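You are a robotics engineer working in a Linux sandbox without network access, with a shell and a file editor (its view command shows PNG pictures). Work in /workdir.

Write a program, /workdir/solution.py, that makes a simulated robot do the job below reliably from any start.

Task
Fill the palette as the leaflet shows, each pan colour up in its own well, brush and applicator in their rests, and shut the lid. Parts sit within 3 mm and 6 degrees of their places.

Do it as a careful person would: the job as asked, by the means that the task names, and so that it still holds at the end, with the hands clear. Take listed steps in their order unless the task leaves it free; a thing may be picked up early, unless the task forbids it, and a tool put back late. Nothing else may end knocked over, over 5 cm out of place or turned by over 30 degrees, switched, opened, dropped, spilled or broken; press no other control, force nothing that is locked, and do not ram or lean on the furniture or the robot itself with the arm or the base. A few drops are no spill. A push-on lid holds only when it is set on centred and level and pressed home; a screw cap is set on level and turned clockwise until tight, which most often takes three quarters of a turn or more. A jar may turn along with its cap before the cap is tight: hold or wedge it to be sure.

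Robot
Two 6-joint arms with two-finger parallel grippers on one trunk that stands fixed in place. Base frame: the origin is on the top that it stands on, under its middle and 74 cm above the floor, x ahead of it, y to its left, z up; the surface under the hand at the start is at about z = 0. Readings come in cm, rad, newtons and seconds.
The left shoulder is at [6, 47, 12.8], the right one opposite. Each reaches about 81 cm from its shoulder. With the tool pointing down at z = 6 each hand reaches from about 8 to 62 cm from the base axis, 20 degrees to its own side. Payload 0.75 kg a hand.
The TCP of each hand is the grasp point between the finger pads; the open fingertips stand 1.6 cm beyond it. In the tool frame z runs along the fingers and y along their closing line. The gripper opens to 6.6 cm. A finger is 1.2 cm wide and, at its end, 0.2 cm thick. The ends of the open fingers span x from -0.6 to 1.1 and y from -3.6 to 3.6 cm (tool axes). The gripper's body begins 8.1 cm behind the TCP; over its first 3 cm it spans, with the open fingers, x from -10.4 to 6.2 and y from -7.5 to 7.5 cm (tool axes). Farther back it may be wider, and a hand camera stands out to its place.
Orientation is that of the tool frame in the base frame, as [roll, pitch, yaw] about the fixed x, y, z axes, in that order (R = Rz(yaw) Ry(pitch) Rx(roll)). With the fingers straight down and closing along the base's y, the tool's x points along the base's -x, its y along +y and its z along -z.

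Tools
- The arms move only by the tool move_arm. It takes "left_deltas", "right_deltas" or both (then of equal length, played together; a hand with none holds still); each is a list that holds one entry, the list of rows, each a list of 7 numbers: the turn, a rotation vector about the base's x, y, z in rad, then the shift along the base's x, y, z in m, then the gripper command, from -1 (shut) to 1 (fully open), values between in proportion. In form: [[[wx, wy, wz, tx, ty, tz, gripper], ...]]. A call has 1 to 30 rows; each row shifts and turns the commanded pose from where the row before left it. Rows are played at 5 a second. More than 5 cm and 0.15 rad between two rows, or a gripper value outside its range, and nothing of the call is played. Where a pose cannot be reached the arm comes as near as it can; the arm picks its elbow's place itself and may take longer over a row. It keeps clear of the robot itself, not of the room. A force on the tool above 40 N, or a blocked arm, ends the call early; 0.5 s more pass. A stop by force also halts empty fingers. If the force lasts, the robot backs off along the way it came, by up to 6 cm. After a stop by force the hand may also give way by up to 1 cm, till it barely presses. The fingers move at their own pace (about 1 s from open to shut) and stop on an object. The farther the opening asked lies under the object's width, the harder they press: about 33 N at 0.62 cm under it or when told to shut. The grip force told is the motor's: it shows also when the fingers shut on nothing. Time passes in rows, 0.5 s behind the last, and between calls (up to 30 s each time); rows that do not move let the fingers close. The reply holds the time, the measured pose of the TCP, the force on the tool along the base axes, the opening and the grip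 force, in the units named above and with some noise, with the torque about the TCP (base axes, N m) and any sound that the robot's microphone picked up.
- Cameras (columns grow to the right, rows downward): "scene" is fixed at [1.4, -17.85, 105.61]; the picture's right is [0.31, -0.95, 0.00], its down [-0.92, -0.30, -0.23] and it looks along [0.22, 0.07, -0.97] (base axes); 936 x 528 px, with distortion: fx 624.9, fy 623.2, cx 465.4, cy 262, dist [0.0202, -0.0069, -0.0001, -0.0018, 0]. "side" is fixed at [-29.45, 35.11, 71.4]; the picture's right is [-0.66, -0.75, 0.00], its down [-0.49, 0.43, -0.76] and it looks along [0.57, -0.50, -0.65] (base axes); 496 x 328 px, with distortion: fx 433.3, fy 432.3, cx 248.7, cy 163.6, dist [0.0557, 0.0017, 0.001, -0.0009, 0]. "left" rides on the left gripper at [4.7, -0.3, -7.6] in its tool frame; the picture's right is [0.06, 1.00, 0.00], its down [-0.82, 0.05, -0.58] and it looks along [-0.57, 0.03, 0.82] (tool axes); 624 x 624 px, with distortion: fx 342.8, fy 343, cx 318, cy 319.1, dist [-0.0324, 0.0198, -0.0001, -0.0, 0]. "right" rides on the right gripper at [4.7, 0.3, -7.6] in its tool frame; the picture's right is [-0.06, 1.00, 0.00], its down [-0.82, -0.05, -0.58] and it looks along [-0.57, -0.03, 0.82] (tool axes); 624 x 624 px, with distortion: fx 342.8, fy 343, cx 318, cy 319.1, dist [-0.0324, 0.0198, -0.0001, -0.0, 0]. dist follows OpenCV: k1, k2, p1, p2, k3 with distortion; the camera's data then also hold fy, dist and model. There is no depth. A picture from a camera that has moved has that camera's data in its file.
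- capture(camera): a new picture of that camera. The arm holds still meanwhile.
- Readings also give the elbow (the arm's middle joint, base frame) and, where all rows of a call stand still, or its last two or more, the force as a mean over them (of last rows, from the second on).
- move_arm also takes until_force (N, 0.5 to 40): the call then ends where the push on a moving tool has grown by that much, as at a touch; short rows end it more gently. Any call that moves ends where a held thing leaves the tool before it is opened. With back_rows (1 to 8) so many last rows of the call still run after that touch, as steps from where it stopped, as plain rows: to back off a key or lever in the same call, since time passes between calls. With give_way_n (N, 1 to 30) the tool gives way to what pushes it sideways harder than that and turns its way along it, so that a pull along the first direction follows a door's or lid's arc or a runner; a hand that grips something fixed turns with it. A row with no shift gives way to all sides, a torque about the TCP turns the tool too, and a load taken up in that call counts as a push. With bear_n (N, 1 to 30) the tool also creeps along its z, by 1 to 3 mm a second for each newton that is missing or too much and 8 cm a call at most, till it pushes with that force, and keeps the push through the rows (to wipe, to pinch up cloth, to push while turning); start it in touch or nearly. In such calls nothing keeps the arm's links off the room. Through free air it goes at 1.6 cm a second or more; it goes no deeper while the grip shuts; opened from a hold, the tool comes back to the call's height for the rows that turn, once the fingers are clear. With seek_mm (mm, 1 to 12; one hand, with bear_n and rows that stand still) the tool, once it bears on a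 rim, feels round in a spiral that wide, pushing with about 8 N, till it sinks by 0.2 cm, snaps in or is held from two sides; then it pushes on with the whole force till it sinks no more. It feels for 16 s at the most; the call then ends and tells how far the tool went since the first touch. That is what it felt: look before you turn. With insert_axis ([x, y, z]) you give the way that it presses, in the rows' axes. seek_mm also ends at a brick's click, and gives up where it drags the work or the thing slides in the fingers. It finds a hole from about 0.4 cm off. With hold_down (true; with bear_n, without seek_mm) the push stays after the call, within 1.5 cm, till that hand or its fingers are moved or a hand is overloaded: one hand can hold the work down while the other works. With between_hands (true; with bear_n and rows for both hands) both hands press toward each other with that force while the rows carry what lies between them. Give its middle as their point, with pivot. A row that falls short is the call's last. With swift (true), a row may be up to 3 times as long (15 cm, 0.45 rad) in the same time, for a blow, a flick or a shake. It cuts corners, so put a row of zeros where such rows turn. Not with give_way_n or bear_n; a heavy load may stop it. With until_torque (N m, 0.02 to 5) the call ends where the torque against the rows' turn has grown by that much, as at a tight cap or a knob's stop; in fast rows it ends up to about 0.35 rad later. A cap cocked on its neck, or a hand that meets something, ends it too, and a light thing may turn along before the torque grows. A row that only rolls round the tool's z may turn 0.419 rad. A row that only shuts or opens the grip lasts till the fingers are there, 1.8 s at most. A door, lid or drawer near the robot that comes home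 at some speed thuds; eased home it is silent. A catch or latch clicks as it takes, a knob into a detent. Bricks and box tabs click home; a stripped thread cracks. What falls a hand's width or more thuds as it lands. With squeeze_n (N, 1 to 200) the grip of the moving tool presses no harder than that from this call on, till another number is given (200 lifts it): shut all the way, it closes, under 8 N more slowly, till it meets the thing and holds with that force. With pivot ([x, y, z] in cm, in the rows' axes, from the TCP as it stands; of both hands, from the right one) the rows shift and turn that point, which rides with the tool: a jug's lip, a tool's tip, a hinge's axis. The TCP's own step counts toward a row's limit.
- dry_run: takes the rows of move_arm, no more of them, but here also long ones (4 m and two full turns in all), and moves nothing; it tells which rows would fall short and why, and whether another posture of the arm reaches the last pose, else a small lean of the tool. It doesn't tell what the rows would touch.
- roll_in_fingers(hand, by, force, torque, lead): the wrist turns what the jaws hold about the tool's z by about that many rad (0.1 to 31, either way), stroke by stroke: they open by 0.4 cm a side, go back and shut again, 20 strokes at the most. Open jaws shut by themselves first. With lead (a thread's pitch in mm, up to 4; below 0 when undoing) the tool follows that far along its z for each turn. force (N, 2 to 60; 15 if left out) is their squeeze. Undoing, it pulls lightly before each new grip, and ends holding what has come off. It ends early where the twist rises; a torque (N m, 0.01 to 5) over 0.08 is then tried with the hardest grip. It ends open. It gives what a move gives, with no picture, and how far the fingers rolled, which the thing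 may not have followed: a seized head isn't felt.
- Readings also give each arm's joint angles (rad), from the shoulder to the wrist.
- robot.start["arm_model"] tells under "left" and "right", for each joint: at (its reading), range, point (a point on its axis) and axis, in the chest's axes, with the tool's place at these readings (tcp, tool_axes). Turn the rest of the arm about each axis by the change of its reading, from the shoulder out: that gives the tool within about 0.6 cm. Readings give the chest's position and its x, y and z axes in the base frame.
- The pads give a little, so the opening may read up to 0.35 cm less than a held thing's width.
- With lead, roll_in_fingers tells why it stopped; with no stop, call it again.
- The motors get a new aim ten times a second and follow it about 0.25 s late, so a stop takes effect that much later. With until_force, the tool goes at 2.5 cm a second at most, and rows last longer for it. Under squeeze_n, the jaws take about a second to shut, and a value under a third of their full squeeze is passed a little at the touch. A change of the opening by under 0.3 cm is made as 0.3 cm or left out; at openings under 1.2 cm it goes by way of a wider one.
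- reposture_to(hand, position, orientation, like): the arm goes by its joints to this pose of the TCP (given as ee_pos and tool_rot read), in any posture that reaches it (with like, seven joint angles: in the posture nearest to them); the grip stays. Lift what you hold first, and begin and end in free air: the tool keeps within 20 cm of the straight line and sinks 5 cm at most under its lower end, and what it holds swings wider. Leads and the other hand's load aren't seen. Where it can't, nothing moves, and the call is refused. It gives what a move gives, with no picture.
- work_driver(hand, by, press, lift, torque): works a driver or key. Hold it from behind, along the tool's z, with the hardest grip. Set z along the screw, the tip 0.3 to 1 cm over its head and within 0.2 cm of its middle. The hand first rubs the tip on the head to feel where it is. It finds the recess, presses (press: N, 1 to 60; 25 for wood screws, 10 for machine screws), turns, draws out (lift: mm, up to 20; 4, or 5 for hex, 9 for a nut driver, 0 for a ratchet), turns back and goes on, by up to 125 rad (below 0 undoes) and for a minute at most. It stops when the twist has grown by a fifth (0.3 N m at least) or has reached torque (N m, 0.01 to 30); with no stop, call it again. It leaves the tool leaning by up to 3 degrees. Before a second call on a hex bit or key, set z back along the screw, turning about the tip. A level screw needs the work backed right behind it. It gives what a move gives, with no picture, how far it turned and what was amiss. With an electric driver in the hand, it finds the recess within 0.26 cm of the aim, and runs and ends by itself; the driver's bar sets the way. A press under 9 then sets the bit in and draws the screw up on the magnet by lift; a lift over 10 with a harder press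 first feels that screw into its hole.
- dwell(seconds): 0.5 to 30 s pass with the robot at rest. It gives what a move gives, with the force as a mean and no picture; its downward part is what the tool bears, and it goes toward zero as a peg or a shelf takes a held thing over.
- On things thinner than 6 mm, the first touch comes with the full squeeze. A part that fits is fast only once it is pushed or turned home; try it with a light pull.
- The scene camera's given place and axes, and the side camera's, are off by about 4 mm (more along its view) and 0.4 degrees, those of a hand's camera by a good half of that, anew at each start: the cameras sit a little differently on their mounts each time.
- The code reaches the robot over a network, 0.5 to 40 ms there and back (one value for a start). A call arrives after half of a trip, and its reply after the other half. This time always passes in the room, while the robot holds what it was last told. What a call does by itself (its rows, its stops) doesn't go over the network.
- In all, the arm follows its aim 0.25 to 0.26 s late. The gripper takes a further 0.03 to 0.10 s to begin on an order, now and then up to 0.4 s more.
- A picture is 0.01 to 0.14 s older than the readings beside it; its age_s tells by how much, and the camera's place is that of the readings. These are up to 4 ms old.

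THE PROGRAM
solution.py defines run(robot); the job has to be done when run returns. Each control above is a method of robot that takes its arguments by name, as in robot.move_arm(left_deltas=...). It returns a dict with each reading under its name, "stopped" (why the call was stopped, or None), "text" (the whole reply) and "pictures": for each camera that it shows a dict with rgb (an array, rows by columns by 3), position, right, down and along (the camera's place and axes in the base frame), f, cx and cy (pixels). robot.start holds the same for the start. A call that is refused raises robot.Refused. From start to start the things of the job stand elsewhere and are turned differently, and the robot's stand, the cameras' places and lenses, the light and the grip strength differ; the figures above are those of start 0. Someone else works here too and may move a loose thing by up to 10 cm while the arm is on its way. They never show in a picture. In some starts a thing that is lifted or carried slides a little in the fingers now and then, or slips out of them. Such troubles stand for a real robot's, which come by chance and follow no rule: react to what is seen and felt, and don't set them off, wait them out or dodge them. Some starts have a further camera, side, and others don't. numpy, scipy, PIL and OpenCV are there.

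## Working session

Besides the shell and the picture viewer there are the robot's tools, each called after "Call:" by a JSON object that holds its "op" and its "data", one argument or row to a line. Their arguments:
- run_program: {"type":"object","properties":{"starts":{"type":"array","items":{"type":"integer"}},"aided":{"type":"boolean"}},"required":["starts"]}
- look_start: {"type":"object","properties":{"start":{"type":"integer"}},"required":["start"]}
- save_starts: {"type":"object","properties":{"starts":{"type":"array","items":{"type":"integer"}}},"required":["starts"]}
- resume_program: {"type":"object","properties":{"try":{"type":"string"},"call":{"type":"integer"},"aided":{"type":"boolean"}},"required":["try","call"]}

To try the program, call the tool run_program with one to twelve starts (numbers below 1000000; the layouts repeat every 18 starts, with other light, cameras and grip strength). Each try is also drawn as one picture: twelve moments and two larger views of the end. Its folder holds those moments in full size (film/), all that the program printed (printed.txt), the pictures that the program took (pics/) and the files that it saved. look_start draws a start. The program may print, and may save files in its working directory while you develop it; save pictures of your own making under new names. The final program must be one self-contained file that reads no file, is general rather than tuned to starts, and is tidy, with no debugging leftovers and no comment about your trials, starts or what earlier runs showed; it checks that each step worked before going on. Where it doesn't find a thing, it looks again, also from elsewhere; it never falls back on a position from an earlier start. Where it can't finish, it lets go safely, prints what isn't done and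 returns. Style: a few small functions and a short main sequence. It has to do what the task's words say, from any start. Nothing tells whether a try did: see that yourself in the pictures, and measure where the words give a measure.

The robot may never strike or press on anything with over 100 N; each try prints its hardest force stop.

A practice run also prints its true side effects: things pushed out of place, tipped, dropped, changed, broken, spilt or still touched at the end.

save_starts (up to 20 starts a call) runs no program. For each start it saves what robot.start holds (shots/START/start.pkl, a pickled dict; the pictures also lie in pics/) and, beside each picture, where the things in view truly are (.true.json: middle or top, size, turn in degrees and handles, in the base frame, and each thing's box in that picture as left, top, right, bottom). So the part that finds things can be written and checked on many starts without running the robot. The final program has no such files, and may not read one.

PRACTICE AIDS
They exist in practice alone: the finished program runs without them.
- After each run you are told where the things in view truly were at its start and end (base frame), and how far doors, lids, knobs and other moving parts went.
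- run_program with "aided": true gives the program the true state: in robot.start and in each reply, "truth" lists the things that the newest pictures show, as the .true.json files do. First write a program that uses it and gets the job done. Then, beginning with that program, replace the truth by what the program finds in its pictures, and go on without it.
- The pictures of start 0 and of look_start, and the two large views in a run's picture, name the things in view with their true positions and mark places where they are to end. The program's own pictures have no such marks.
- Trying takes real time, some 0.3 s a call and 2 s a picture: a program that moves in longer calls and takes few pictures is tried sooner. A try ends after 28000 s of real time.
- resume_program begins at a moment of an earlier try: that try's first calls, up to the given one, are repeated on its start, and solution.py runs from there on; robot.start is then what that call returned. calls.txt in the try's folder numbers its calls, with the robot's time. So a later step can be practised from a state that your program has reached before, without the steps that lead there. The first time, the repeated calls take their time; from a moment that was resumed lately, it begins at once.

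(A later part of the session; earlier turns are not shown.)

```bash
cd /workdir; cat src/f_leaf.py src/g_bench.py src/h_plan.py
```

```text
LEAFLET_SCALE = 1.17


def patches_in(view):
    """The middles, in pixels, of the compact figures that stand out from lighter paper."""
    light = cv2.GaussianBlur(view.rgb.min(-1), (0, 0), 0.6)
    ink = light < 0.85 * cv2.morphologyEx(light, cv2.MORPH_CLOSE, np.ones((61, 61)))
    middles = []
    for contour in cv2.findContours(ink.astype(np.uint8), cv2.RETR_LIST, cv2.CHAIN_APPROX_SIMPLE)[0]:
        area, (middle, size, _) = cv2.contourArea(contour), cv2.minAreaRect(contour)
        if 200 < area < 4000 and area > 0.72 * np.prod(size) and min(size) > 0.5 * max(size):
            middles.append(middle)
    return np.reshape(middles, (-1, 2))


def leaning(pose):
    return shift(*pose[:3]) @ turn(Z, pose[3]) @ turn(X, pose[4])


def find_leaflet(view):
    """The pose of the leaflet's drawing, from patches that lie as the palette's wells do, or None."""
    patches, wells = patches_in(view), np.array(SQUARE_WELLS + ROUND_WELLS) * LEAFLET_SCALE
    if len(patches) < 9:
        return None
    seen, drawn = patches @ [1, -1j], wells @ [1, 1j]
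    rightward = np.cross(view.pose[:3, 2], [0, 0, 1]) @ view.pose[:3, :2] @ [1, -1j]
    best = np.inf, None
    for first, last in ((0, 4), (5, 9), (5, 11)):
        for start, end in grid(seen, seen):
            scale = (end - start) / (drawn[last] - drawn[first])
            if (scale / rightward).real > 3:
                misses = np.abs((seen[:, None] - start) / scale + drawn[first] - drawn)
                best = min(best, (np.minimum(misses.min(0), 2).sum(), misses.argmin(0)), key=lambda match: match[0])
    if best[1] is None:
        return None

    def errors(pose):
        return (view.project(apply(leaning(pose), np.c_[wells, np.zeros(len(wells))])) - patches[best[1]]).ravel()
    ray = np.r_[(patches[best[1]].mean(0) - view.rgb.shape[0] / 2) / view.picture['f'], 1] @ view.pose[:3, :3].T
    fit = least_squares(errors, [*(view.pose[:3, 3] + 45 * ray), np.arctan2(ray[1], ray[0]) - np.pi / 2, 1], loss='cauchy')
    return leaning(fit.x) if (norm(fit.fun.reshape(-1, 2), axis=1) < 2.5).sum() >= 9 else None


def read_leaflet(view, leaflet):
    """The place in the palette that the leaflet shows for each part, or None if a colour is in doubt."""
    def colour_at(places, half):
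        patch = np.array(places)[:, None] + grid(*[np.linspace(-1, 1, 9)] * 2) * half
        return np.median(sample(view.rgb, view.project(apply(leaflet, LEAFLET_SCALE * patch @ np.eye(2, 3)))), 1)
    paper, homes = colour_at([(-3, 2.03)], (10, 0.2)), {}
    for shape, places in ((SQUARE, SQUARE_WELLS), (ROUND, ROUND_WELLS), (STICK, RESTS)):
        names = [name for name in TONES if SHAPES[name] is shape]
        tone = tones(colour_at(places, 0.6 * shape.half[:2]), paper)
        mismatch = np.array([unlikeness(tone, TONES[name]) for name in names])
        rows, columns = linear_sum_assignment(mismatch)
        if mismatch[rows, columns].max() > 9:
            return None
        homes |= {names[row]: shift(*places[column], FLOOR + shape.seat) for row, column in zip(rows, columns)}
    return homes


# ---------------------------------------------------------------- what is known of the table

CLUTTER_HEIGHT = 7


class Part:
    """pose is None while it is not known where the part lies; losses are the places where it went missing.

    A part is askew when it may lean on something. Its home is given in the palette's frame.
    """

    def __init__(self, name):
        self.name, self.shape = name, SHAPES[name]
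        self.pose = self.home = None
        self.seated, self.askew, self.setbacks, self.losses = False, False, 0, []

    def lose(self, pose):
        self.pose, self.seated = None, False
        self.losses.append(pose[:2, 3])


class Bench:
    """The arms, the poses of the things on the table, and a map of the room that other clutter leaves."""

    def __init__(self, robot):
        self.robot, self.arms = robot, [Arm(robot, 'left'), Arm(robot, 'right')]
        self.parts = [Part(name) for name in TONES]
        self.palette = self.leaflet = self.room = self.scene = None
        self.lid_angle = LID_OPEN
        self.trays, self.cradles = [], []

    def lid(self):
        pose = self.palette @ HINGE @ turn(X, -self.lid_angle)
        return pose @ shift(0, -7.7, LID_DEPTH / 2), np.array([15.3, 7.8, LID_DEPTH / 2])

    def cards(self):
        return [] if self.leaflet is None else [(self.leaflet @ shift(0, -3.5, -3), np.array([21.5, 15.5, 3]))]

    def screens(self):
        """The corners of the lid and the leaflet, whose colours must not be taken for parts."""
        return [corners_of(pose, half + 0.4) for pose, half in (self.lid(), *self.cards())]

    def floor_at(self, pose):
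        floors = [(self.palette, PALETTE_HALF, FLOOR + WALL)] + [(tray, TRAY_HALF, TRAY_FLOOR) for tray in self.trays]
        return max(height * (beyond((inv(floor) @ pose)[:2, 3], half[:2]) < 0) for floor, half, height in floors)

    def move_palette(self, pose):
        self.palette = pose
        for part in self.parts:
            if part.seated:
                part.pose = pose @ part.home

    def tall_things(self, floor):
        """Boxes (pose, half size) round the table up to a height, the robot's pole and feet, the leaflet and the lid."""
        return [(shift(30, 0, floor - 5), (90, 120, 5)), (shift(1, 0, 0), (5, 5, 8)), (shift(-4, 0, 0), (8, 3, 60)),
                (shift(6, 47, 0), (9, 9, 7)), (shift(6, -47, 0), (9, 9, 7)), *self.cards(), self.lid()]

    def obstacles(self, without):
        things = self.tall_things(-0.3) + [(self.palette, PALETTE_HALF)]
        for tray in self.trays:
            for side in (-1, 1):
                things += [(tray @ shift(side * (TRAY_HALF[0] - 0.2), 0, 0), TRAY_HALF * (0, 1, 1) + (0.2, 0, 0)),
                           (tray @ shift(0, side * (TRAY_HALF[1] - 0.2), 0), TRAY_HALF * (1, 0, 1) + (0, 0.2, 0))]
        things += [(pose @ shift(side * 4.3, 0, -0.4), (1.8, 0.8, 0.7)) for pose in self.cradles for side in (-1, 1)]
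        return things + [(part.pose, part.shape.half) for part in self.parts if part is not without and part.pose is not None]

    def room_at(self, points):
        cells = np.clip(((points[..., :2] - MAP_CORNER) * MAP_SCALE).astype(int), 0, np.array(self.room.shape) - 1)
        return self.room[cells[..., 0], cells[..., 1]]


# ---------------------------------------------------------------- planning

TILTS = np.arange(-40, 51, 10) * DEG
RELAY_COST, PLAY, HOVER = 3.0, 0.9, 1.5


def skin(*spans):
    """Points about 2 cm apart on the surface of a box."""
    points = grid(*(np.linspace(low, high, int((high - low) / 2.2) + 2) for low, high in spans))
    return points[np.isclose(points[..., None], spans).any((1, 2))]


BODY = np.vstack([skin((-3, 3), (-7.5, 7.5), (-10, -8.1)), skin((-3, 3), (-3, 3), (-22, -12)),
                  skin((-11, -5), (-2.1, 2.1), (-13.5, -9.6)), skin((4.2, 6.2), (-1, 1), (-9.4, -7.3))])
LIMB = grid([0], [0], np.arange(9, 31, 3))


def tightness(bench, arm, q, gap, obstacles, loose=False):
    """How near the arm and its load come to things: 1 where just a margin is left. Loose fingers get a wide one."""
    fingers = np.vstack([finger(gap, side, back, 0.13 * (back > 3))[0]
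                         for side in (-1, 1) for back in (0, 0.7, 1.5, 3, 4.5, 6.5)])
    load = apply(arm.hold, skin(*np.outer(arm.part.shape.half, (-1, 1)))) if loose and arm.part else np.zeros((0, 3))
    hand = np.vstack([fingers, BODY, load])
    upper, fore, tool = arm.links(q)
    points = np.concatenate([apply(tool, hand), apply(fore, LIMB), apply(upper, LIMB[2:])], -2)
    limbs = np.arange(points.shape[-2]) >= len(hand)
    margin = np.full(len(limbs), 1.2)
    if not loose:
        margin[:len(fingers)] = 0.15 + 0.13 * (TIP - fingers[:, 2])

    def strain(distance):
        return (margin / np.maximum(distance - 4 * limbs, 0.01)).max(-1) ** 2
    total = strain(np.maximum(bench.room_at(points), points[..., 2] - CLUTTER_HEIGHT))
    x, y, z = np.moveaxis(points, -1, 0).astype(np.float32)
    for pose, half in obstacles:
        (cx, cy, cz), (dx, dy, dz), reach = pose[:3, 3], np.abs(pose[:3, :3]) @ half, np.float32(4 + 4 * limbs)
        near = (z < cz + dz + reach) & (np.abs(x - cx) < dx + reach) & (np.abs(y - cy) < dy + reach)
        if near.any():
            distance = np.full(near.shape, 99.)
            distance[near] = beyond(apply(inv(pose), points[near]), half)
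            total += strain(distance)
    return total


def joint_room(q):
    return np.minimum(q - LOWEST, HIGHEST - q).min(-1)


def effort(bench, arm, paths, gap, obstacles, loose=False, limit=1.6):
    """The cost of each path of tool poses (..., waypoint, 4, 4): infinite if out of reach or too tight."""
    q = arm.joints(paths)
    room = joint_room(q).min(-1)
    cost = np.full(room.shape, np.inf)
    tight = tightness(bench, arm, q[room > 0], gap, obstacles, loose).max(-1)
    cost[room > 0] = np.where(tight < limit, 3 * tight, np.inf)
    return cost + np.exp(-10 * np.maximum(room, 0))


def grasps(shape):
    """The tool's pose in a part's frame for each of the tilts, with the fingertips' lowest corner at the same depth."""
    tips = shift(0.3 * np.tan(TILTS), 0, 0.5 * np.abs(np.sin(TILTS)) - shape.tip_depth)
    return tips @ turn(Y, np.pi - TILTS) @ shift(-TIP_X, 0, -TIP)


def approach(tool):
    """The way to a grasp: along the tool to just above it, then straight down."""
    near = shift(0, 0, HOVER) @ tool
    return np.stack([near @ shift(0, 0, -6), near @ shift(0, 0, -3), near, tool], -3)


def handling(bench, part, poses):
    """The cost, for each arm, pose and tilt, of taking or leaving the part; after setbacks, tighter ways count too."""
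    awkward = (TILTS / (25 * DEG)) ** 2 * np.where(TILTS > 0, 1, 0.7)
    paths, limit = approach(poses[..., None, :, :] @ grasps(part.shape)), 1.6 * min(1 + part.setbacks, 4)
    return awkward + np.array([effort(bench, arm, paths, part.shape.width + PLAY, bench.obstacles(part), limit=limit)
                               for arm in bench.arms])


def tilt_of(hold):
    return np.arctan2(hold[2, 0], -hold[2, 2])


def taking(bench, part):
    """The cost, for each arm, start and tilt, of getting hold of a part; only its present hold, if it is in a hand."""
    for who, arm in enumerate(bench.arms):
        if arm.part is part:
            costs = np.full((2, 1, len(TILTS)), np.inf)
            costs[who, 0, np.abs(TILTS - tilt_of(arm.hold)).argmin()] = 0
            return costs
    return handling(bench, part, part.pose @ part.shape.starts) + 8 * np.abs(part.shape.twists)[:, None]


def free_spots(bench, part, arms):
    """Poses (spot, heading) on the bare table near these arms, and which of them have room for the part."""
    spots = grid(np.arange(8, 52, 2.), np.arange(-50, 31, 2.), [part.shape.half[2]])
    poses = shift(*spots.T)[:, None] @ turn(Z, np.arange(12) * 30 * DEG)
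    rim = apply(poses, grid(np.linspace(-1, 1, 5), [-1, 1], [0]) * part.shape.half)
    room = bench.room_at(rim)
    for pose, half in bench.obstacles(part)[1:] + [(tray, TRAY_HALF) for tray in bench.trays]:
        room = np.minimum(room, beyond(apply(inv(pose), rim), half))
    free = room.min(-1) > 1.8
    stretch = sum((norm(spots[:, :2] - arm.base[:2, 3], axis=1) - 35) ** 2 for arm in arms)
    nearest = np.argsort(np.where(free.any(1), stretch, np.inf))[:60:2]
    return poses[nearest], free[nearest]


class Move:
    """The cheapest next move for a part: arm, start, grasp and goal, its cost, and whether the goal is its home.

    Where no arm can bring it home in one go, it is left on the table where an arm can take it on from.
    start is a turn in the part's frame; the goal is in the palette's frame if it is the home.
    """

    def __init__(self, bench, part):
        shape, homes, take = part.shape, part.home @ part.shape.turns, taking(bench, part)
        give = handling(bench, part, bench.palette @ homes)
        direct = take.min(1) + give.min(1)
        who, tilt = np.unravel_index(direct.argmin(), direct.shape)
        self.cost, self.goal, self.home = direct.min(), homes[give[who, :, tilt].argmin()], True
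        if self.cost > RELAY_COST + take.min() + give.min() + 1:
            poses, free = free_spots(bench, part, [bench.arms[costs.min((1, 2)).argmin()] for costs in (take, give)])
            stop = np.where(free[..., None], handling(bench, part, poses), np.inf)
            onward = (stop + give.min(1)[:, None, None]).min((0, 3))
            period = 12 // min(12, len(shape.turns))
            onward = np.tile(onward.reshape(len(poses), -1, period).min(1), 12 // period)
            relay = RELAY_COST + take.min(1)[:, None, None] + stop + onward[..., None]
            if relay.min() < self.cost:
                who, spot, heading, tilt = np.unravel_index(relay.argmin(), relay.shape)
                self.cost, self.goal, self.home = relay.min(), poses[spot, heading], False
        self.arm, self.start = bench.arms[who], shape.starts[take[who, :, tilt].argmin()]
        self.tilt, self.grasp = TILTS[tilt], grasps(shape)[tilt]
```

```bash
cd /workdir; cat src/i_move.py src/j_work.py
```

```text
# ---------------------------------------------------------------- moving and looking

def travel(bench, arm, goal):
    """Brings an arm through free air to joint angles, over or round what is in the way; the other one waits aside."""
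    for other in bench.arms:
        if other is not arm and goal is not arm.aside and np.abs(other.q - other.aside).max() > 0.15:
            travel(bench, other, other.aside)
    obstacles = bench.tall_things(3)

    def strain(*path):
        return tightness(bench, arm, densify(np.array(path), 0.04), max(arm.gap, arm.opening), obstacles, True)

    def exits(q):
        backed = arm.joints(arm.tool(q) @ shift(0, 0, [-5, -10]))
        vias = [q + rise * RAISE for rise in (0, 0.12, 0.25, 0.4, 0.6)] + [*backed, *(backed + 0.25 * RAISE)]
        vias = [via for via in vias if joint_room(via) >= min(0, joint_room(q))]
        return [(via, 2 * norm(via - q) + 20 * (strain(q, via).max() - strain(q, q).max())) for via in vias]
    start, best = arm.q, (np.inf, None)
    for cost, out, back in sorted(((a + b, out, back) for out, a in exits(start) for back, b in exits(goal)),
                                  key=lambda way: way[0]):
        if cost < best[0]:
            best = min(best, (cost + 6 * strain(out, back).max(), [out, back, goal]), key=lambda way: way[0])
    if strain(start, *best[1]).max() > 3 + 2 * max(strain(start, start).max(), strain(goal, goal).max()):
        raise Setback(f'no free way was found for the {arm.side} arm')
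    arm.follow(best[1])


def look_at(bench, points, arms, height, seen=()):
    """Takes an arm's camera to where it sees the points clear of the lid, away from the postures already used."""
    leans = np.concatenate([turn(Z, way) @ turn(Y, [15 * DEG, 30 * DEG]) @ turn(Z, -way) for way in np.arange(8) * 45 * DEG])
    leans = np.concatenate([[np.eye(4)], leans])[:, None]
    tools = shift(*np.mean(points, 0)) @ leans @ turn(Z, np.arange(12) * 30 * DEG) @ shift(-2, 0, height) @ DOWN
    tools = tools.reshape(-1, 4, 4)
    lid, half = bench.lid()
    costs = []
    for arm in arms:
        eyes = (tools @ arm.mount)[:, None, None, :3, 3]
        rays = points[:, None] + np.linspace(0.03, 1, 30)[:, None] * (eyes - points[:, None])
        hidden = (beyond(apply(inv(lid), rays), half) < 0.8).any(-1).mean(-1)
        q = arm.joints(tools)
        costs.append(effort(bench, arm, tools[:, None], FULL_GAP, bench.tall_things(3), True) + 8 * hidden
                     + 10 * (1 + tools[:, 2, 2]) + 0.2 * norm(q - arm.q, axis=1)
                     + sum(4 * np.exp(-norm(tools[:, :3, :3] - before[:3, :3], axis=(1, 2)) ** 2) for before in seen))
    who, best = np.unravel_index(np.argmin(costs), np.shape(costs))
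    if not np.isfinite(costs[who][best]):
        raise Setback('no arm can look there')
    arm = arms[who]
    if not arm.part:
        arm.opening = FULL_GAP
    travel(bench, arm, arm.joints(tools[best]))
    return arm, arm.look()


def survey(bench):
    """Takes both arms aside and finds the palette, its lid, the trays and the clutter in the scene camera."""
    for arm in bench.arms:
        if arm.command is None:
            arm.regain()
        if bench.room is None:
            arm.follow([arm.q + 0.1 * RAISE, arm.aside])
        elif np.abs(arm.q - arm.aside).max() > 0.15:
            travel(bench, arm, arm.aside)
    picture = bench.robot.capture(camera='scene')['pictures']['scene']
    view = bench.scene = View(picture, camera_pose(picture))
    score, palette = spot_palette(view)
    if score < 0.08:
        raise Setback('the palette was not seen')
    view.white = white_of(view, palette)
    if bench.palette is None or not close(palette, bench.palette, 2.5, 5 * DEG):
        bench.move_palette(palette)
    angle = lid_angle_in(view, palette)
    if abs(angle - bench.lid_angle) > 7 * DEG:
        bench.lid_angle = angle
    chart(bench)


def chart(bench):
    solids = [(bench.palette, PALETTE_HALF), bench.lid(), *bench.cards()]
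    trays, bench.room = map_table(bench.scene, bench.palette, [corners_of(pose, half + 1.5) for pose, half in solids])
    bench.trays = [next((old for old in bench.trays if norm((old - tray)[:2, 3]) < 2.5), tray) for tray in trays]


def close(pose, other, distance, angle):
    step = step_of(inv(other) @ pose)
    return norm(step[:3]) < distance and norm(step[3:]) < angle


UNCALIBRATED, ROUGH, FINE = [2, 2, 1, 0.07, 0.07, 0.07], [2, 2, 0.15, 0.007, 0.007, 0.07], [0.5, 0.5, 0.08, 0.003, 0.003, 0.03]


def fit_palette(bench, view, slack):
    """The palette's pose in a view. Unless it is finely known, it is also tried turned, and a well further each way."""
    def fit_from(middle, reach, yaws=(0,)):
        seated = [corners_of(middle @ part.home, part.shape.half + 0.05) for part in bench.parts if part.seated]
        pixels = int(reach * view.picture['f'] / view.pose[2, 3])
        return Fit(view.behind(seated), PALETTE, middle @ turn(Z, np.array(yaws) * DEG), slack, pixels, True)

    def improved(best, steps, enough, reach):
        middle = start
        if best.support > 0.4:
            middle = best.pose if slack is UNCALIBRATED else start @ flattened(inv(start) @ best.pose)
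        for step in steps:
            if best.support < enough:
                fit = fit_from(middle @ shift(*step, 0), reach)
                best = fit if fit.support > best.support + 0.04 and fit.count > 0.8 * best.count else best
        return best
    start = bench.palette if slack is FINE else flattened(bench.palette)
    if slack is FINE:
        best = fit_from(start, 0.8)
    else:
        best = fit_from(start, 0.7 + 0.09 * view.pose[2, 3], (0, -6, -3, 3, 6))
        best = improved(best, grid([0, -4.6, 4.6], [0, -4.75, 4.75]), 0.9, 2.3 if slack is UNCALIBRATED else 0.8)
    best = improved(best, grid([0, -0.3, 0.3], [0, -0.3, 0.3]), 0.8, 0.6)
    if best.support < (0.6 if slack is FINE else 0.7) or best.count < 40:
        raise Setback('the palette was not where it was expected')
    return best.pose


def wells_of(bench):
    return apply(bench.palette, np.c_[SQUARE_WELLS + ROUND_WELLS + RESTS, np.full(14, FLOOR + WALL)])


def find_mount(arm, view):
    """Corrects the camera's place on the hand by the outline of the open fingers."""
    edges = np.vstack([edges_of(finger(arm.gap, side, 3.1), spacing=0.1) for side in (-1, 1)])
    depths = np.arange(-0.45, 0.61, 0.15)
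    fit = Fit(View(view.picture, arm.told_mount), edges[edges[:, 0, 2] > TIP - 3], shift(-0.42 * depths, 0, depths),
              [0.2, 0.2, 0.2, 0.004, 0.004, 0.004], 20, True)
    return fit.support, inv(fit.pose) @ arm.told_mount


def calibrate(bench):
    """Finds each arm's joint offsets, camera mount and white from views of the palette in several postures."""
    sightings = []
    for who, arm in enumerate(bench.arms):
        views, mounts = [], []
        for height in (24, 18, 22):
            _, view = look_at(bench, wells_of(bench), [arm], height, [view.pose @ inv(arm.mount) for view in views])
            sightings.append((who, arm.joints(arm.read), inv(view.pose) @ fit_palette(bench, view, UNCALIBRATED)))
            views.append(view)
            mounts.append(find_mount(arm, view))
        arm.mount = max(mounts, key=lambda mount: mount[0])[1]
        arm.white = np.median([white_of(view, bench.palette) for view in views], 0)

    def palette_at(unknowns):
        return shift(*unknowns[12:14], 0) @ turn(Z, unknowns[14])

    def errors(unknowns):
        offsets = unknowns[:12].reshape(2, 6)
        misses = [step_of(inv(palette_at(unknowns)) @ bench.arms[who].tool(q + offsets[who]) @ bench.arms[who].mount @ seen)
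                  for who, q, seen in sightings]
        return np.r_[np.ravel(misses / np.array([0.1, 0.1, 0.1, 0.005, 0.005, 0.005])),
                     np.ravel(offsets / (np.array([0.4, 0.4, 0.5, 2, 2, 2]) * DEG))]
    fit = least_squares(errors, np.r_[np.zeros(12), bench.palette[:2, 3], yaw_of(bench.palette)], loss='soft_l1', f_scale=2)
    if np.abs(fit.fun).max() > 12:
        raise Setback('the views of the palette disagree')
    for arm, offset in zip(bench.arms, fit.x[:12].reshape(2, 6)):
        arm.offset = offset
    bench.move_palette(palette_at(fit.x))


def study_leaflet(bench):
    """Looks ahead with the right hand's camera, from one place after another, until the leaflet is read."""
    arm = bench.arms[1]
    for x, y, z, heading, rise in ((27, -17, 42, 3, 45), (22, -17, 36, 5, 55), (25, -22, 42, 20, 45),
                                   (25, -24, 42, -8, 45), (22, -30, 38, 35, 50)):
        travel(bench, arm, arm.joints(shift(x, y, z) @ turn(Z, heading * DEG) @ turn(Y, -rise * DEG) @ DOWN))
        view = arm.look()
        leaflet = find_leaflet(view)
        homes = leaflet is not None and read_leaflet(view, leaflet)
        if homes:
            bench.leaflet = leaflet
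            for part in bench.parts:
                part.home = homes[part.name]
            return chart(bench)
    raise Setback('the leaflet could not be read')


def find_parts(bench, view):
    """Looks in a hand's view for all parts whose place is unknown, and corrects the trays that it shows."""
    view = view.behind(bench.screens())
    for index, tray in enumerate(bench.trays):
        fit = Fit(view, TRAY, tray @ turn(Z, np.array([0, -2, 2]) * DEG), [1, 1, 0.1, 0.003, 0.003, 0.05], 25)
        if fit.support > 0.75 and fit.count > 90 and norm((view.pose - tray)[:2, 3]) < 22:
            bench.trays[index] = flattened(fit.pose)
    near = (bench.room > 1) & (map_distance(view.pose @ shift(0, -8, 25), (0, 0)) < 20)
    untaken = near & (map_distance(bench.palette, PALETTE_HALF) > 0.5)
    for part in bench.parts:
        if part.pose is not None:
            untaken &= map_distance(part.pose, part.shape.half) > 0.3
    for part in bench.parts:
        if part.pose is None and all(arm.part is not part for arm in bench.arms):
            find_part(bench, view, part, near if part.losses else untaken)


def find_part(bench, view, part, allowed):
    """Takes the best fit in a view for the part's pose. One that went missing may lie askew, but not where it did so twice."""
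    yaws = {SQUARE: np.arange(0, 90, 10), ROUND: np.zeros(1), STICK: np.arange(-6, 7, 3)}[part.shape] * DEG
    best = 0, None, False, False
    for spot, clearness in spots_of(view, part, allowed):
        if sum(norm(spot[:2, 3] - place) < 1.5 for place in part.losses) > 1:
            continue
        floor = bench.floor_at(spot)
        cradled = part.shape is STICK and floor == TRAY_FLOOR and (
            not part.losses or any(norm((spot - cradle)[:2, 3]) < 1.2 for cradle in bench.cradles))
        guesses = spot @ shift(0, 0, floor + (part.shape.seat if cradled else part.shape.half[2])) @ turn(Z, yaws)
        for part.askew in [True] if floor > FLOOR else [False, True] if part.losses else [False]:
            fit = fit_lying(view, part, guesses, 1.0)
            if (fit.support > np.clip(1.25 - clearness - 0.02 * part.setbacks, 0.58, 0.8)
                    and shows_colour(view, fit.pose, part, 0.2 * min(part.setbacks, 5))):
                best = max(best, (fit.support + clearness / 2, fit.pose, part.askew, cradled), key=lambda find: find[0])
                break
    _, part.pose, part.askew, cradled = best
    if cradled and not part.losses:
        bench.cradles.append(part.pose)


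def search(bench, part):
    """Looks for a part: where it was last, where the scene shows its colour, on the trays, then all over the table."""
    spots = [spot[:2, 3] for spot, _ in spots_of(bench.scene.behind(bench.screens()), part, bench.room > 0)]
    places = part.losses[-1:] + spots[:1] + [tray[:2, 3] for tray in bench.trays] + spots
    places += [place for place in grid([15., 30, 43], np.arange(-52., 30, 16)) if bench.room_at(place) > 0]
    seen = []
    for place in places:
        with suppress(Setback):
            arm, view = look_at(bench, np.array([[*place, 1]]), bench.arms, 20, seen[-3:])
            seen.append(arm.tool())
            find_parts(bench, view)
        if part.pose is not None:
            return
    del part.losses[:-1]
    raise Setback(f'the {part.name} was not found')
# ---------------------------------------------------------------- handling

SQUEEZE = 15


def sight_part(arm, part, reach):
    """Corrects the pose of a part that lies before the fingers."""
    fit = fit_lying(arm.look(), part, part.pose, reach)
    if fit.support < 0.55:
        part.lose(part.pose)
        raise Setback(f'the {part.name} was no longer where it had been')
    part.pose = fit.pose


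def pick(bench, part, move):
    arm, width = move.arm, part.shape.width

    def way():
        return approach(part.pose @ move.start @ move.grasp)
    arm.opening = width + PLAY
    travel(bench, arm, arm.joints(way()[0]))
    sight_part(arm, part, 1.5)
    arm.reach(way()[1:3])
    sight_part(arm, part, 0.4)
    arm.reach(way()[2])
    arm.reach(shift(0, 0, 0.6) @ way()[3], 0.15)
    arm.sink(way()[3][2, 3])
    if (arm.tool() - way()[3])[2, 3] < 0.7:
        arm.grip(0, squeeze_n=SQUEEZE)
    if not arm.holds(part):
        arm.grip(width + PLAY)
        arm.reach(way()[2::-1])
        part.lose(part.pose)
        raise Setback(f'the fingers missed the {part.name}')
    path, depth = way(), (inv(arm.tool()) @ part.pose)[:3, 3] * (1, 0, 1)
    arm.part, arm.hold = part, shift(*depth) @ turn(Y, move.tilt - np.pi)
    part.pose, part.seated = None, False
    arm.reach(path[2::-1])


def sight_load(arm, view):
    """Corrects where the part sits between the fingers, where it may have slid or tipped, and returns its corners."""
    part, bare = arm.part, View(view.picture, view.pose)
    if not arm.holds(part):
        raise Setback(f'the {part.name} is no longer in the hand')
    slack = [0.3, 0.03, 0.15, 0.005, 0.1 if part.askew or part.shape is STICK else 0.015, 0.005]
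    held, slid = (fit_near(bare, part.shape.edges, arm.tool() @ arm.hold @ shift(0, 0, z), slack, 0.6) for z in (0, -0.45))
    fit = slid if slid.support > held.support + 0.15 else held
    if fit.support > 0.55:
        arm.hold = inv(arm.tool()) @ fit.pose
    return corners_of(arm.tool() @ arm.hold, part.shape.half + 0.15)


def stirring(radius, phase):
    """A part's way into its place, in that place's frame: lightly pressed, it circles on the rim until it drops in."""
    rows = np.arange(-2, 28)
    angles, radii = phase + np.maximum(rows, 0) * np.pi / 6, radius * np.interp(rows, [24, 27], [1, 0])
    return shift(radii * np.cos(angles), radii * np.sin(angles), np.interp(rows, [-2, 0], [0.9, 0]))


def insert(bench, part, move):
    """Works the held part into its place, in wider circles while it stays too high, and returns how high it stays.

    It can go no lower than to where the fingertips are down on the walls.
    """
    arm = move.arm
    for attempt, radius in enumerate(np.array([0.55, 0.65, 0.8]) - 0.2 * (part.shape is STICK)):
        arm.reach(approach(bench.palette @ move.goal @ inv(arm.hold))[2 if attempt else 1:3])
        view = arm.look()
        bench.move_palette(fit_palette(bench, view.behind([sight_load(arm, view)]), FINE))
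        place, phase = bench.palette @ move.goal, (0.25 + attempt / 2 + sum(other.seated for other in bench.parts)) * np.pi
        arm.trace(place @ stirring(radius, phase) @ inv(arm.hold))
        arm.reach(shift(0, 0, -0.25) @ place @ inv(arm.hold), 0.15)
        tool = inv(place) @ arm.tool()
        tips = apply(tool, finger(arm.gap, 1, 0)[0])[:, 2].min() + part.shape.seat
        height = min((tool @ arm.hold)[2, 3], tips - WALL + 0.05)
        if height < 0.1:
            break
    return height


def put(bench, part, move):
    """Leaves the held part at the move's goal, unless it turns out to be held at another tilt than was planned for."""
    arm = move.arm

    def way():
        return approach((bench.palette @ move.goal if move.home else move.goal) @ inv(arm.hold))
    travel(bench, arm, arm.joints(way()[0]))
    view = arm.look()
    load = sight_load(arm, view)
    if abs(np.clip(tilt_of(arm.hold), TILTS[0], TILTS[-1]) - move.tilt) > 8 * DEG:
        return
    if move.home:
        bench.move_palette(fit_palette(bench, view.behind([load]), ROUGH))
        height = insert(bench, part, move)
    else:
        arm.reach(way()[1:3])
        arm.reach(shift(0, 0, -0.15) @ way()[3], 0.1)
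    arm.reach(arm.tool(), 0.2)
    retreat = approach(arm.tool())
    part.pose, part.askew, arm.part = way()[3] @ arm.hold, move.home, None
    arm.grip(part.shape.width + PLAY)
    arm.reach(retreat[2], 0.2)
    if move.home:
        check_seat(bench, arm.look(), part, height)
    arm.reach(retreat[1::-1])
    if move.home and not part.seated:
        raise Setback(f'the {part.name} does not sit in its place')


def check_seat(bench, view, part, height):
    """Decides whether a part has gone in: one that is left on a wall stayed high, or shows off its place."""
    with suppress(Setback):
        place = inv(bench.palette) @ part.pose
        bench.move_palette(fit_palette(bench, view.behind([corners_of(part.pose, part.shape.half + 0.3)]), FINE))
        part.pose = bench.palette @ place
    near, far = (fit_near(view, part.shape.upper_edges, part.pose, [0.3, 0.3, 0.05, 0.01, 0.01, 0.05], reach)
                 for reach in (0.15, 0.8))
    fit = far if far.support > near.support + 0.1 else near
    if fit.support < 0.35:
        return part.lose(part.pose)
    off = np.abs(inv(part.pose) @ fit.pose)[:2, 3] / (1 + 0.1 * part.setbacks)
    part.seated = height < 0.16 + 0.06 * part.setbacks and all(off < (0.48, 0.28))
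    if not part.seated:
        part.pose = shift(0, 0, part.pose[2, 3] + 0.15) @ flattened(fit.pose)


def check_filling(bench):
    """Looks from above whether every part still shows in its place; one that doesn't in three views is lost."""
    missing, seen = list(bench.parts), []
    while missing and len(seen) < 3:
        arm, view = look_at(bench, np.array([part.pose[:3, 3] for part in missing]), bench.arms, 20, seen)
        seen.append(arm.tool())
        bench.move_palette(fit_palette(bench, view, ROUGH))
        fits = [fit_near(view, part.shape.upper_edges, part.pose, [0.1, 0.1, 0.02, 0.01, 0.01, 0.03], 0.15) for part in missing]
        missing = [part for part, fit in zip(missing, fits) if fit.support < 0.5 or not shows_colour(fit, part)]
    for part in missing:
        part.lose(part.pose)
        part.setbacks += 1
    if missing:
        raise Setback(f'no longer in place: {[part.name for part in missing]}')


def lid_contact(angle):
    """Where the shut fingertips are, in the palette's frame, when they touch the lid from outside at that angle.

    They ride with the lid, just short of its free edge.
    """
    lid = HINGE @ turn(X, -angle)
    if angle > 80 * DEG:
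        return (lid @ shift(0, -LID_LENGTH, LID_DEPTH))[1:3, 3] + (0.9, -1.2)
    return (lid @ shift(0, -12.4 - np.sin(angle), LID_DEPTH + 0.3 * np.sin(angle)))[1:3, 3]


def push_lid(bench, angle):
    """Pushes the lid from outside with the shut fingers until it stands at that angle."""
    contacts = np.array([lid_contact(at) for at in np.linspace(bench.lid_angle, angle, 16)])
    away = np.array([np.sin(bench.lid_angle), max(np.cos(bench.lid_angle), 0)])
    start = contacts[0] + 2.2 * away
    end = contacts[-1] + (2 * np.sin(angle), 0.5)
    points = np.vstack([start + (0, 7), start, contacts, end, end + (0, 7)])
    stances = grid([0, -4, 4, -8, 8], np.arange(12) * 30 * DEG, np.array([0, -20, 20]) * DEG)
    along, yaw, tilt = stances.T[..., None]
    paths = bench.palette @ shift(along, *points.T) @ turn(Z, yaw) @ turn(Y, np.pi - tilt) @ shift(-TIP_X, 0, -TIP)
    things = bench.tall_things(2)
    costs = [effort(bench, arm, paths[:, ::2], 0, things[:-1]) + effort(bench, arm, paths[:, :2], 0, things[-1:])
             + np.abs(stances[:, 0]) / 4 + 4 * np.abs(stances[:, 2]) + np.abs(np.cos(stances[:, 1])) / 2 for arm in bench.arms]
    who, best = np.unravel_index(np.argmin(costs), np.shape(costs))
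    if not np.isfinite(costs[who][best]):
        raise Setback('no arm reaches the lid')
    arm, path = bench.arms[who], paths[best]
    arm.opening = 0
    travel(bench, arm, arm.joints(path[0]))
    arm.reach(path[1])
    arm.reach(path[2:-3], 0.3)
    arm.reach(path[-3], 0.08)
    for depth in (0.7, 1.1, 1.5, 1.9) if angle == 0 else ():
        arm.reach(shift(0, 0, -depth) @ path[-3], 0.015)
        if norm(arm.reply[arm.side + '_wrist_force']) > 9:
            break
    height = (inv(bench.palette) @ arm.tool() @ shift(TIP_X, 0, TIP))[2, 3]
    bench.lid_angle = angle
    arm.reach(path[-2:])
    return height
```

```bash
cd /workdir; cat src/k_main.py src/z_debug.py; ls dev; cat dev/t20.py dev/t33.py dev/t30.py dev/t31.py
```

```text
# ---------------------------------------------------------------- the job

@contextmanager
def working_on(part):
    try:
        yield
    except Setback:
        part.setbacks += 1
        raise


def make_room(bench, waiting):
    """Pushes the open lid more upright where that gives the hands better room for the waiting parts."""
    now, costs = bench.lid_angle, {}
    for bench.lid_angle in [now, *np.arange(now - 12 * DEG, 84 * DEG, -10 * DEG)]:
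        costs[bench.lid_angle] = 2 * (bench.lid_angle < now) + sum(
            min(taking(bench, part).min() + handling(bench, part, bench.palette @ part.home @ part.shape.turns).min(), 30)
            for part in waiting)
    bench.lid_angle, best = now, min(costs, key=costs.get)
    if best < now:
        push_lid(bench, best)


def next_part(bench):
    """The part to move next: one in a hand, one astray on the palette, or one that is easy to take.

    A part that has given much more trouble than others waits for them.
    """
    for arm in bench.arms:
        if arm.part:
            return arm.part
    waiting = [part for part in bench.parts if not part.seated]
    waiting = [part for part in waiting if part.setbacks < 4 + min(other.setbacks for other in waiting)]
    for part in waiting:
        if part.pose is None:
            with working_on(part):
                search(bench, part)
    for part in sorted(waiting, key=lambda part: bench.floor_at(part.pose) < FLOOR):
        if bench.floor_at(part.pose) > FLOOR or taking(bench, part).min() < 5:
            return part
    make_room(bench, waiting)
    return min(waiting, key=lambda part: taking(bench, part).min())


def fill(bench):
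    for _ in range(60):
        if all(part.seated for part in bench.parts):
            return check_filling(bench)
        part = next_part(bench)
        with working_on(part):
            move = Move(bench, part)
            if not np.isfinite(move.cost):
                if part.setbacks > 2 and part.pose is not None:
                    part.lose(part.pose)
                part.pose = None
                raise Setback(f'no way was found to take the {part.name} to its place')
            if not move.arm.part:
                pick(bench, part, move)
            put(bench, part, move)
    raise Setback('the parts have been moved too often')


def shut(bench):
    height = push_lid(bench, 0)
    survey(bench)
    if bench.lid_angle > 0 or height > 4.2:
        raise Setback('the lid is not shut')


def recover(bench):
    """Frees an arm that was stopped, notes where a part was dropped, and looks at the table anew."""
    for arm in bench.arms:
        last = arm.tool()
        if arm.command is None:
            arm.regain()
        if arm.part and not arm.holds(arm.part):
            arm.part.lose(last)
            arm.part = None
    survey(bench)


def let_go(bench):
    """Leaves what a hand still holds on a free spot of the table, and takes the arms aside."""
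    recover(bench)
    for arm in bench.arms:
        if arm.part:
            poses, free = free_spots(bench, arm.part, [arm])
            ways = approach(poses[free] @ inv(arm.hold))
            way = ways[effort(bench, arm, ways, FULL_GAP, bench.obstacles(arm.part)).argmin()]
            travel(bench, arm, arm.joints(way[0]))
            arm.reach(way[1:])
            arm.grip(FULL_GAP)
            arm.part = None
            arm.reach(way[2::-1])
    survey(bench)


def run(robot):
    bench = Bench(robot)
    steps = [calibrate, study_leaflet, fill, shut]
    for _ in range(30):
        try:
            recover(bench)
            while steps:
                steps[0](bench)
                steps.pop(0)
            return
        except (Setback, robot.Refused) as trouble:
            print(trouble)
    with suppress(Setback, robot.Refused):
        let_go(bench)
    print('Not done:', ', '.join([f'placing the {part.name}' for part in bench.parts if not part.seated] + ['shutting the lid']))


# ================================================================ development only
import pickle, time, traceback
np.set_printoptions(precision=2, suppress=True, linewidth=200)
LOG, NOTE, STATE = [], open('note.txt', 'w'), dict(calls=0, truth=None, pic=-1)


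def say(*a):
    print(f"p{STATE['pic']} {STATE.get('t', 0):5.0f}s", *a, file=NOTE, flush=True)


class Spy:
    def __init__(self, robot):
        self._r = robot

    def __getattr__(self, name):
        f = getattr(self._r, name)
        if name not in ('move_arm', 'capture', 'reposture_to', 'dwell'):
            return f

        def call(*a, **k):
            r = f(*a, **k)
            STATE['calls'] += 1
            if r.get('time_s', 0) > 2400 or STATE['calls'] > 1500:
                raise RuntimeError('time guard')
            STATE['t'] = r.get('time_s', STATE.get('t', 0))
            if name == 'capture':
                STATE['truth'] = r.get('truth')
                STATE['pic'] += 1
            if r.get('stopped') or r.get('heard'):
                say('   !!', name, r.get('stopped'), r.get('heard'))
            return r
        return call


def true_near(name, pose):
    best = None
    for t in STATE['truth'] or []:
        if name in t['name'] and 'lid' not in t['name']:
            d = norm(np.array(t['centre']) - pose[:3, 3])
            if best is None or d < best[0]:
                best = d, t


def rel_truth(part, pose, bench):
    kind = {SQUARE: 'square', ROUND: 'round'}.get(part.shape, part.name)
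    t, p = true_near(kind, pose), true_near('palette', bench.palette)
    if not t or not p or part.home is None:
        return f'mine {(inv(bench.palette @ part.home) @ pose)[:3, 3]}'
    P = shift(*p['centre'][:2], 0) @ turn(Z, p['yaw'] * DEG)
    true = (inv(P @ shift(0, .13, .1) @ part.home) @ shift(*t["centre"]))[:3, 3]
    mine = (inv(bench.palette @ part.home) @ pose)[:3, 3]
    return f"mine {mine} true {true} tilt {t['tilt']} yaw {(t['yaw'] - p['yaw'] + 45) % 90 - 45:.0f}"


def wrap(name, after):
    f = globals()[name]

    def g(*a, **k):
        try:
            r = f(*a, **k)
        except Setback as e:
            say('  ', name, 'SETBACK', e)
            raise
        after(r, *a, **k)
        return r
    globals()[name] = g


_Fit = Fit.__init__
def _fit(self, view, edges, guesses, slack, reach, dark=False):
    _Fit(self, view, edges, guesses, slack, reach, dark); self.view = view
    kind = {id(PALETTE): 'palette', id(TRAY): 'tray', id(SQUARE.edges): 'square', id(ROUND.edges): 'round', id(STICK.edges): 'stick', id(SQUARE.upper_edges): 'square_up', id(ROUND.upper_edges): 'round_up', id(STICK.upper_edges): 'stick_up'}.get(id(edges), 'finger')
    LOG.append(dict(kind=kind, pic=STATE['pic'], lens={k: v for k, v in view.picture.items() if k != 'rgb'}, cam=view.pose, white=view.white,
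                    guesses=guesses, slack=slack, reach=reach, dark=dark, blockers=view.blockers, truth=STATE['truth'],
                    pose=getattr(self, 'pose', None), support=self.support, count=self.count, part=STATE.get('part'), palette=STATE['bench'].palette))
    STATE['fit'] = self; STATE['fits'] = STATE.get('fits', [])[-25:] + [self]
Fit.__init__ = _fit

_follow = Arm.follow
def _fol(self, path, pace=1.0, **k):
    q0 = self.q
    _follow(self, path, pace, **k)
    LOG.append(dict(kind='move', side=self.side, q0=q0, path=np.array(path), q=self.q, command=self.command,
                    offset=self.offset, pace=pace, call=STATE['calls'], force=self.reply[self.side + '_wrist_force']))
    if STATE.get('goal') is not None:
        say('      stirred', (self.tool() - STATE.pop('goal'))[:3, 3], 'F', self.reply[self.side + '_wrist_force'])
    elif pace < 0.19:
        say('      reach err', (self.tool() - self.tool(path[-1]))[:3, 3], 'F', self.reply[self.side + '_wrist_force'])
Arm.follow = _fol

_Move = Move.__init__
def _mv(self, bench, part):
    t = time.time(); _Move(self, bench, part); STATE['part'] = part.name
    say('MOVE', part.name, self.arm.side, f'tilt {np.degrees(np.arcsin(self.grasp[0, 2])):.0f} cost {self.cost:.1f}', 'home' if self.home else self.goal[:2, 3], f'{time.time() - t:.1f}s')
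Move.__init__ = _mv

_Bench = Bench.__init__
def _b(self, robot):
    _Bench(self, robot); STATE['bench'] = self
Bench.__init__ = _b

def _sup():
    return f"sup {STATE['fit'].support:.2f}/{STATE['fit'].count}"

def _err(part):
    t = true_near({SQUARE: 'square', ROUND: 'round'}.get(part.shape, part.name), part.pose)
    return part.pose[:3, 3] - t['centre'] if t else ''

wrap('survey', lambda r, b: say('survey palette', b.palette[:2, 3], round(yaw_of(b.palette) / DEG), 'lid', round(b.lid_angle / DEG)))
wrap('calibrate', lambda r, b: say('calibrated', [np.degrees(a.offset) for a in b.arms], b.palette[:2, 3], round(yaw_of(b.palette) / DEG, 1), (true_near('palette', b.palette) or {}).get('centre')))
wrap('find_leaflet', lambda r, v: say('leaflet', r is not None and (r[:3, 3], np.degrees(np.arccos(r[2, 2])).round())))
wrap('find_parts', lambda r, b, v: say('found', [p.name for p in b.parts if p.pose is not None and not p.seated]))
wrap('sight_part', lambda r, a, p, reach: say('   sight', _sup(), _err(p)))
wrap('sight_load', lambda r, a, v: say('   load', _sup(), a.hold[:3, 3], f'pitch {np.degrees(np.arctan2(a.hold[2, 0], -a.hold[2, 2])):.1f} gap {a.gap}'))
def _pal(r, b, v, slack):
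    held = [a for a in b.arms if a.part]
    old = b.palette; b.palette = r; STATE['fit'] = [f for f in STATE['fits'] if getattr(f, 'pose', None) is r][0]
    say('   palette', _sup(), step_of(inv(old) @ r) * [1, 1, 1, 57, 57, 57], *[rel_truth(a.part, a.tool() @ a.hold, b) for a in held])
    b.palette = old
wrap('fit_palette', _pal)
wrap('check_seat', lambda r, b, v, p, h: say('   SEAT', p.name, _sup(), p.seated, rel_truth(p, STATE['fit'].pose, b) if STATE['fit'].count else '', f'h {h:.2f}'))
wrap('check_filling', lambda r, b: say('filling ok'))
_trace = Arm.trace
def _tr(self, tools):
    _trace(self, tools); say('      circled', (self.tool() - tools[-1])[:3, 3], 'F', self.reply[self.side + '_wrist_force'])
    STATE['goal'] = tools[-1]
Arm.trace = _tr
_creep = Arm.sink
def _cr(self, tool):
    _creep(self, tool); say('      crept', self.tool()[2:3, 3] - tool, 'F', self.reply[self.side + '_wrist_force'], 'shortfall', self.shortfall * 1000)
Arm.sink = _cr
wrap('push_lid', lambda r, b, a: say('lid pushed', round(a / DEG), r))
for _n in ('pick', 'put', 'search', 'travel'):
    wrap(_n, lambda *a: None)

_run = run
def run(robot):
    t = time.time()
    try:
        _run(Spy(robot))
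    except Exception:
        say(traceback.format_exc()); print(traceback.format_exc()[-400:])
    finally:
        say('end', f'real {time.time() - t:.0f}s')
        pickle.dump(LOG, open('log.pkl', 'wb'))
ba.pkl
ba.py
base.py
build
cal.pkl
cam.py
col.py
data.py
fing.py
fits.py
grip.py
hov.py
kin.py
lag.py
lag2.py
lay18.py
loc.py
m2.py
m3.py
m4.py
m5.py
m6.py
m7.py
m8.py
m9.py
mont.py
names.py
pd
pics.py
puts.py
r1.py
r2.py
seatdata.py
sum.py
t1.py
t10.py
t11.py
t12.py
t13.py
t14.py
t15.py
t16.py
t17.py
t18.py
t19.py
t2.py
t20.py
t21.py
t22.py
t23.py
t24.py
t25.py
t26.py
t27.py
t28.py
t3.py
t30.py
t31.py
t32.py
t33.py
t4.py
t5.py
t6.py
t7.py
t8.py
t9.py
tt.py
x_cock.py
from fits import *
import json,core,time
class Bn(Bench):
    def __init__(s): s.arms=[]; s.parts=[Part(n) for n in TONES]; s.lid_angle=LID_OPEN; s.trays=[]; s.cradles=[]; s.leaflet=None
WH={}
def rewhite(d,L,old):
    if d not in WH:
        WH[d]=[]
        for ks in ((1,2,3),(4,5,6)):
            rs=[max([r for r in L if r.get('pic')==k and r['kind']=='palette'],key=lambda r:r['support']) for k in ks]
            W=[]
            for r in rs:
                picture,valid=view_of(d,r).from_above(1); px=picture[valid]; lo,hi=np.percentile(px.min(1),[90,97]); W.append(px[(px.min(1)>=lo)&(px.min(1)<=hi)].mean(0))
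            WH[d].append((np.median(W,0),np.median([white_of(view_of(d,r),r['pose']) for r in rs],0)))
    return min(WH[d],key=lambda w:min(norm(w[0]-old),norm(w[1]-old)))[1]
def bench_of(run):
    d,L=load(run); J=[g for g in sorted(glob.glob(d+'/pics/*.json')) if '/000_' not in g and 'true' not in g]
    notes=open(d+'/note.txt').read().split('\n'); first=int([l for l in notes if 'MOVE' in l][0].split()[0][1:])
    lf=[l for l in notes if 'leaflet (' in l][0]; k=int(lf.split()[0][1:]); p=[float(x) for x in lf.split('[')[1].split(']')[0].split(',')]
    rs=[r for r in L if r['kind']=='tray' and r['pic']<=first]; rs=list({r['pic']:r for r in rs}.values())
    b=Bn(); b.palette=rs[0]['palette']; lens=json.load(open(J[0])); b.scene=View(dict(lens,rgb=pic(d,0)),camera_pose(lens)); b.scene.white=white_of(b.scene,b.palette)
    lens=json.load(open(J[k])); b.leaflet=find_leaflet(View(dict(lens,rgb=pic(d,k)),camera_pose(lens))); b.leaflet[:3,3]=p
    chart(b); T=layout([r for r in L if r.get('truth') and r['pic']<=first][::-1])
    return d,L,b,rs,T
if __name__=='__main__':
  tot=np.zeros(3,int)
  for run in sys.argv[1:]:
    d,L,b,rs,T=bench_of(run); out=''
    if 'cream' not in T:
        import re
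        T0=json.load(open(f"../shots/{int(run.split('start')[1])%18}/pics/000_scene.true.json")) if 0 else None; print(run,'no names'); continue
    for r in rs:
        v=view_of(d,r); v.white=rewhite(d,L,r['white'])
        for p in b.parts: p.pose=None
        b.cradles=[]; find_parts(b,v); mask=v.open_sight()
        for p in b.parts:
            if p.name not in T: continue
            c=np.array(T[p.name]['centre']); uv=v.project(corners_of(tpose(T[p.name]),p.shape.half))
            vis=sample(mask,uv[None]).all() and norm((v.pose@shift(0,-8,25))[:2,3]-c[:2])<18
            if p.pose is None:
                if vis: tot[1]+=1; out+=f" miss:{r['pic']}:{p.name}"
            elif norm(p.pose[:2,3]-c[:2])>2: tot[2]+=1; out+=f" FALSE:{r['pic']}:{p.name}"
            else: tot[0]+=1
    sp={p.name:[round(float(norm(s[:2,3]-T[p.name]["centre"][:2]))) for s,_ in spots_of(b.scene.behind(b.screens()),p,b.room>0)] for p in b.parts if p.name in T}
    print(run,out,'| scene',{k:v for k,v in sp.items() if not v or v[0]>2})
  print(tot)
from t20 import *
ims=[];labs=[]
for run,ks in (('025_start38',(10,12,13,15,16,25,26,31,38,40)),('025_start46',(10,)),('023_start12',(8,9,10,11,12)),('025_start39',(8,9))):
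    d,L,b,rs,T=bench_of(run)
    for r in rs:
        if r['pic'] in ks:
            v=view_of(d,r); v.white=rewhite(d,L,r['white']); P=tpose(T['cream'])
            f=fit_near(v,SQUARE.edges,P@turn(Z,[0]),[1,1,.12,.01,.01,.15],1.2)
            if not f.count: continue
            u,w=v.project(f.pose[None,:3,3])[0].astype(int)
            im=np.pad(v.picture['rgb'],((70,70),(70,70),(0,0)))[w:w+140,u:u+140]
            if im.shape[:2]!=(140,140): continue
            top=np.median(sample(v.rgb,v.project(apply(f.pose,grid(*[np.linspace(-.9,.9,5)]*2,[.7])))[None])[0],0)
            fl=np.median(sample(v.rgb,v.project(apply(f.pose,np.c_[CIRCLE*3,np.full(28,-.7)]))[None])[0],0)
            sp=[(round(float(norm(s[:2,3]-P[:2,3]))),round(c,2)) for s,c in spots_of(v,b.parts[0],b.room>1)]
            print(run,r['pic'],f'{f.support:.2f}',top.round(),fl.round(),v.white.round(),sp,shows_colour(v,f.pose,b.parts[0],0))
            ims.append(cv2.resize(im,None,fx=2,fy=2)); labs.append(f"{run[9:]}:{r['pic']}")
mont(ims,cols=6,labels=labs,scale=1)
from seatdata import *
def score(view,slopes,mask,shape,poses,gain):
    e=shape.edges[shape.edges[:,0,2]>0.68]
    px=view.project(apply(poses,e[:,0])); ah=view.project(apply(poses,e[:,0]+0.01*e[:,1]))
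    n=unit((ah-px)@[[0,1],[-1,0]])
    g=sample(slopes.reshape(*slopes.shape[:2],6)[...,:4].copy(),px); g2=sample(slopes.reshape(*slopes.shape[:2],6)[...,4:].copy(),px)
    g=np.concatenate([g,g2],-1).reshape(*px.shape[:2],3,2)
    ac=norm(np.einsum('pick,pik->pic',g,n),axis=-1); al=norm(np.einsum('pick,pik->pic',g,n[...,::-1]*[1,-1]),axis=-1)
    m=sample(mask,px)>0
    return (np.tanh(gain*np.maximum(ac-al,0))*m).sum(1)/np.maximum(m.sum(1),1)
def hyps(shape):
    j=np.arange(-0.12,0.121,0.03)
    seated=shift(*grid(j,j,[0]).T)
    ways=turn(Z,np.arange(4)*np.pi/2 if shape is SQUARE else np.arange(12)*np.pi/6)[:,None]
    g=grid(np.arange(0.05,0.7,0.03),j[1:-1],[0.3])
    cocked=(ways@shift(*g.T)@turn(Y,-12.3*DEG)).reshape(-1,4,4)
    return seated,cocked
if __name__=='__main__':
    S=seats('02[2-6]_*'); print(len(S),sum(s['bad'] for s in S))
    R=[]
    for s in S:
        v=view_of(s['d'],s['r']); sl=v.slopes(0); m=v.open_sight(); shape=SHAPES[s['name']]; P=s['r']['guesses']
        a,b=hyps(shape); row=[]
        for gain in (30,12,5):
            row+=[score(v,sl,m,shape,P@a,gain).max(),score(v,sl,m,shape,P@b,gain).max()]
        R.append(row)
    pickle.dump((S,R),open('/tmp/t30.pkl','wb'))
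    R=np.array(R); bad=np.array([s['bad'] for s in S])
    for k in (0,2,4):
        dd=R[:,k+1]/R[:,k]
        print('good',np.sort(dd[~bad])[-12:],'\nbad',np.sort(dd[bad])[:16])
    dd=R[:,1]/R[:,0]
    for i in np.argsort(dd):
        if (bad[i] and dd[i]<1.1) or (not bad[i] and dd[i]>1.02): print(S[i]['label'],S[i]['t'],S[i]['tilt'],R[i])
from t30 import *
def overviews():
    for d in sorted(glob.glob('../runs/026_*')):
        L=pickle.load(open(d+'/log.pkl','rb')); O=[r for r in L if r['kind']=='overview']
        T=layout([r for r in L if r.get('truth')]);
        for r in O: r['view']=view_of(d,r); r['sl']=r['view'].slopes(0); r['m']=r['view'].open_sight()
        P=tpose(T['palette']); truth={}
        for r in O:
            for t in r['truth']:
                if 'pan' in t['name'] and 'tray' not in t['name']:
                    for n,h in r['homes'].items():
                        o=(inv(flattened(P)@h)@shift(*t['centre']))[:3,3]-(0,.13,.1)
                        if norm(o)<1.5: truth[n]=(o,t['tilt'])
        yield d,O,truth
if __name__=='__main__':
  A={}
  for d,O,truth in overviews():
    for n,(o,tilt) in truth.items():
        shape=SHAPES[n]; a,b=hyps(shape); sa=[];sb=[];ok=[]
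        for r in O:
            P=r['palette']@r['homes'][n]; v=r['view']
            vis=(sample(r['m'],v.project(corners_of(P,shape.half))[None])>0).all()
            ok.append(vis); sa.append(score(v,r['sl'],r['m'],shape,P@a,8)); sb.append(score(v,r['sl'],r['m'],shape,P@b,8))
        sa,sb,ok=map(np.array,(sa,sb,ok)); row=[]
        for sel in (range(2),range(4),range(4,10),range(10)):
            i=[k for k in sel if k<len(ok) and ok[k]]
            row.append(sb[i].sum(0).max()/sa[i].sum(0).max() if i else np.nan)
        A[d[8:],n]=(tilt>5 or o[2]>.1,row)
        print(d[8:],n,o,tilt,ok.astype(int),np.array(row))
  d,O,_=next(overviews()); mont([r['view'].picture['rgb'] for r in O],cols=5,labels=[str(r['pic']) for r in O],scale=.55)
```

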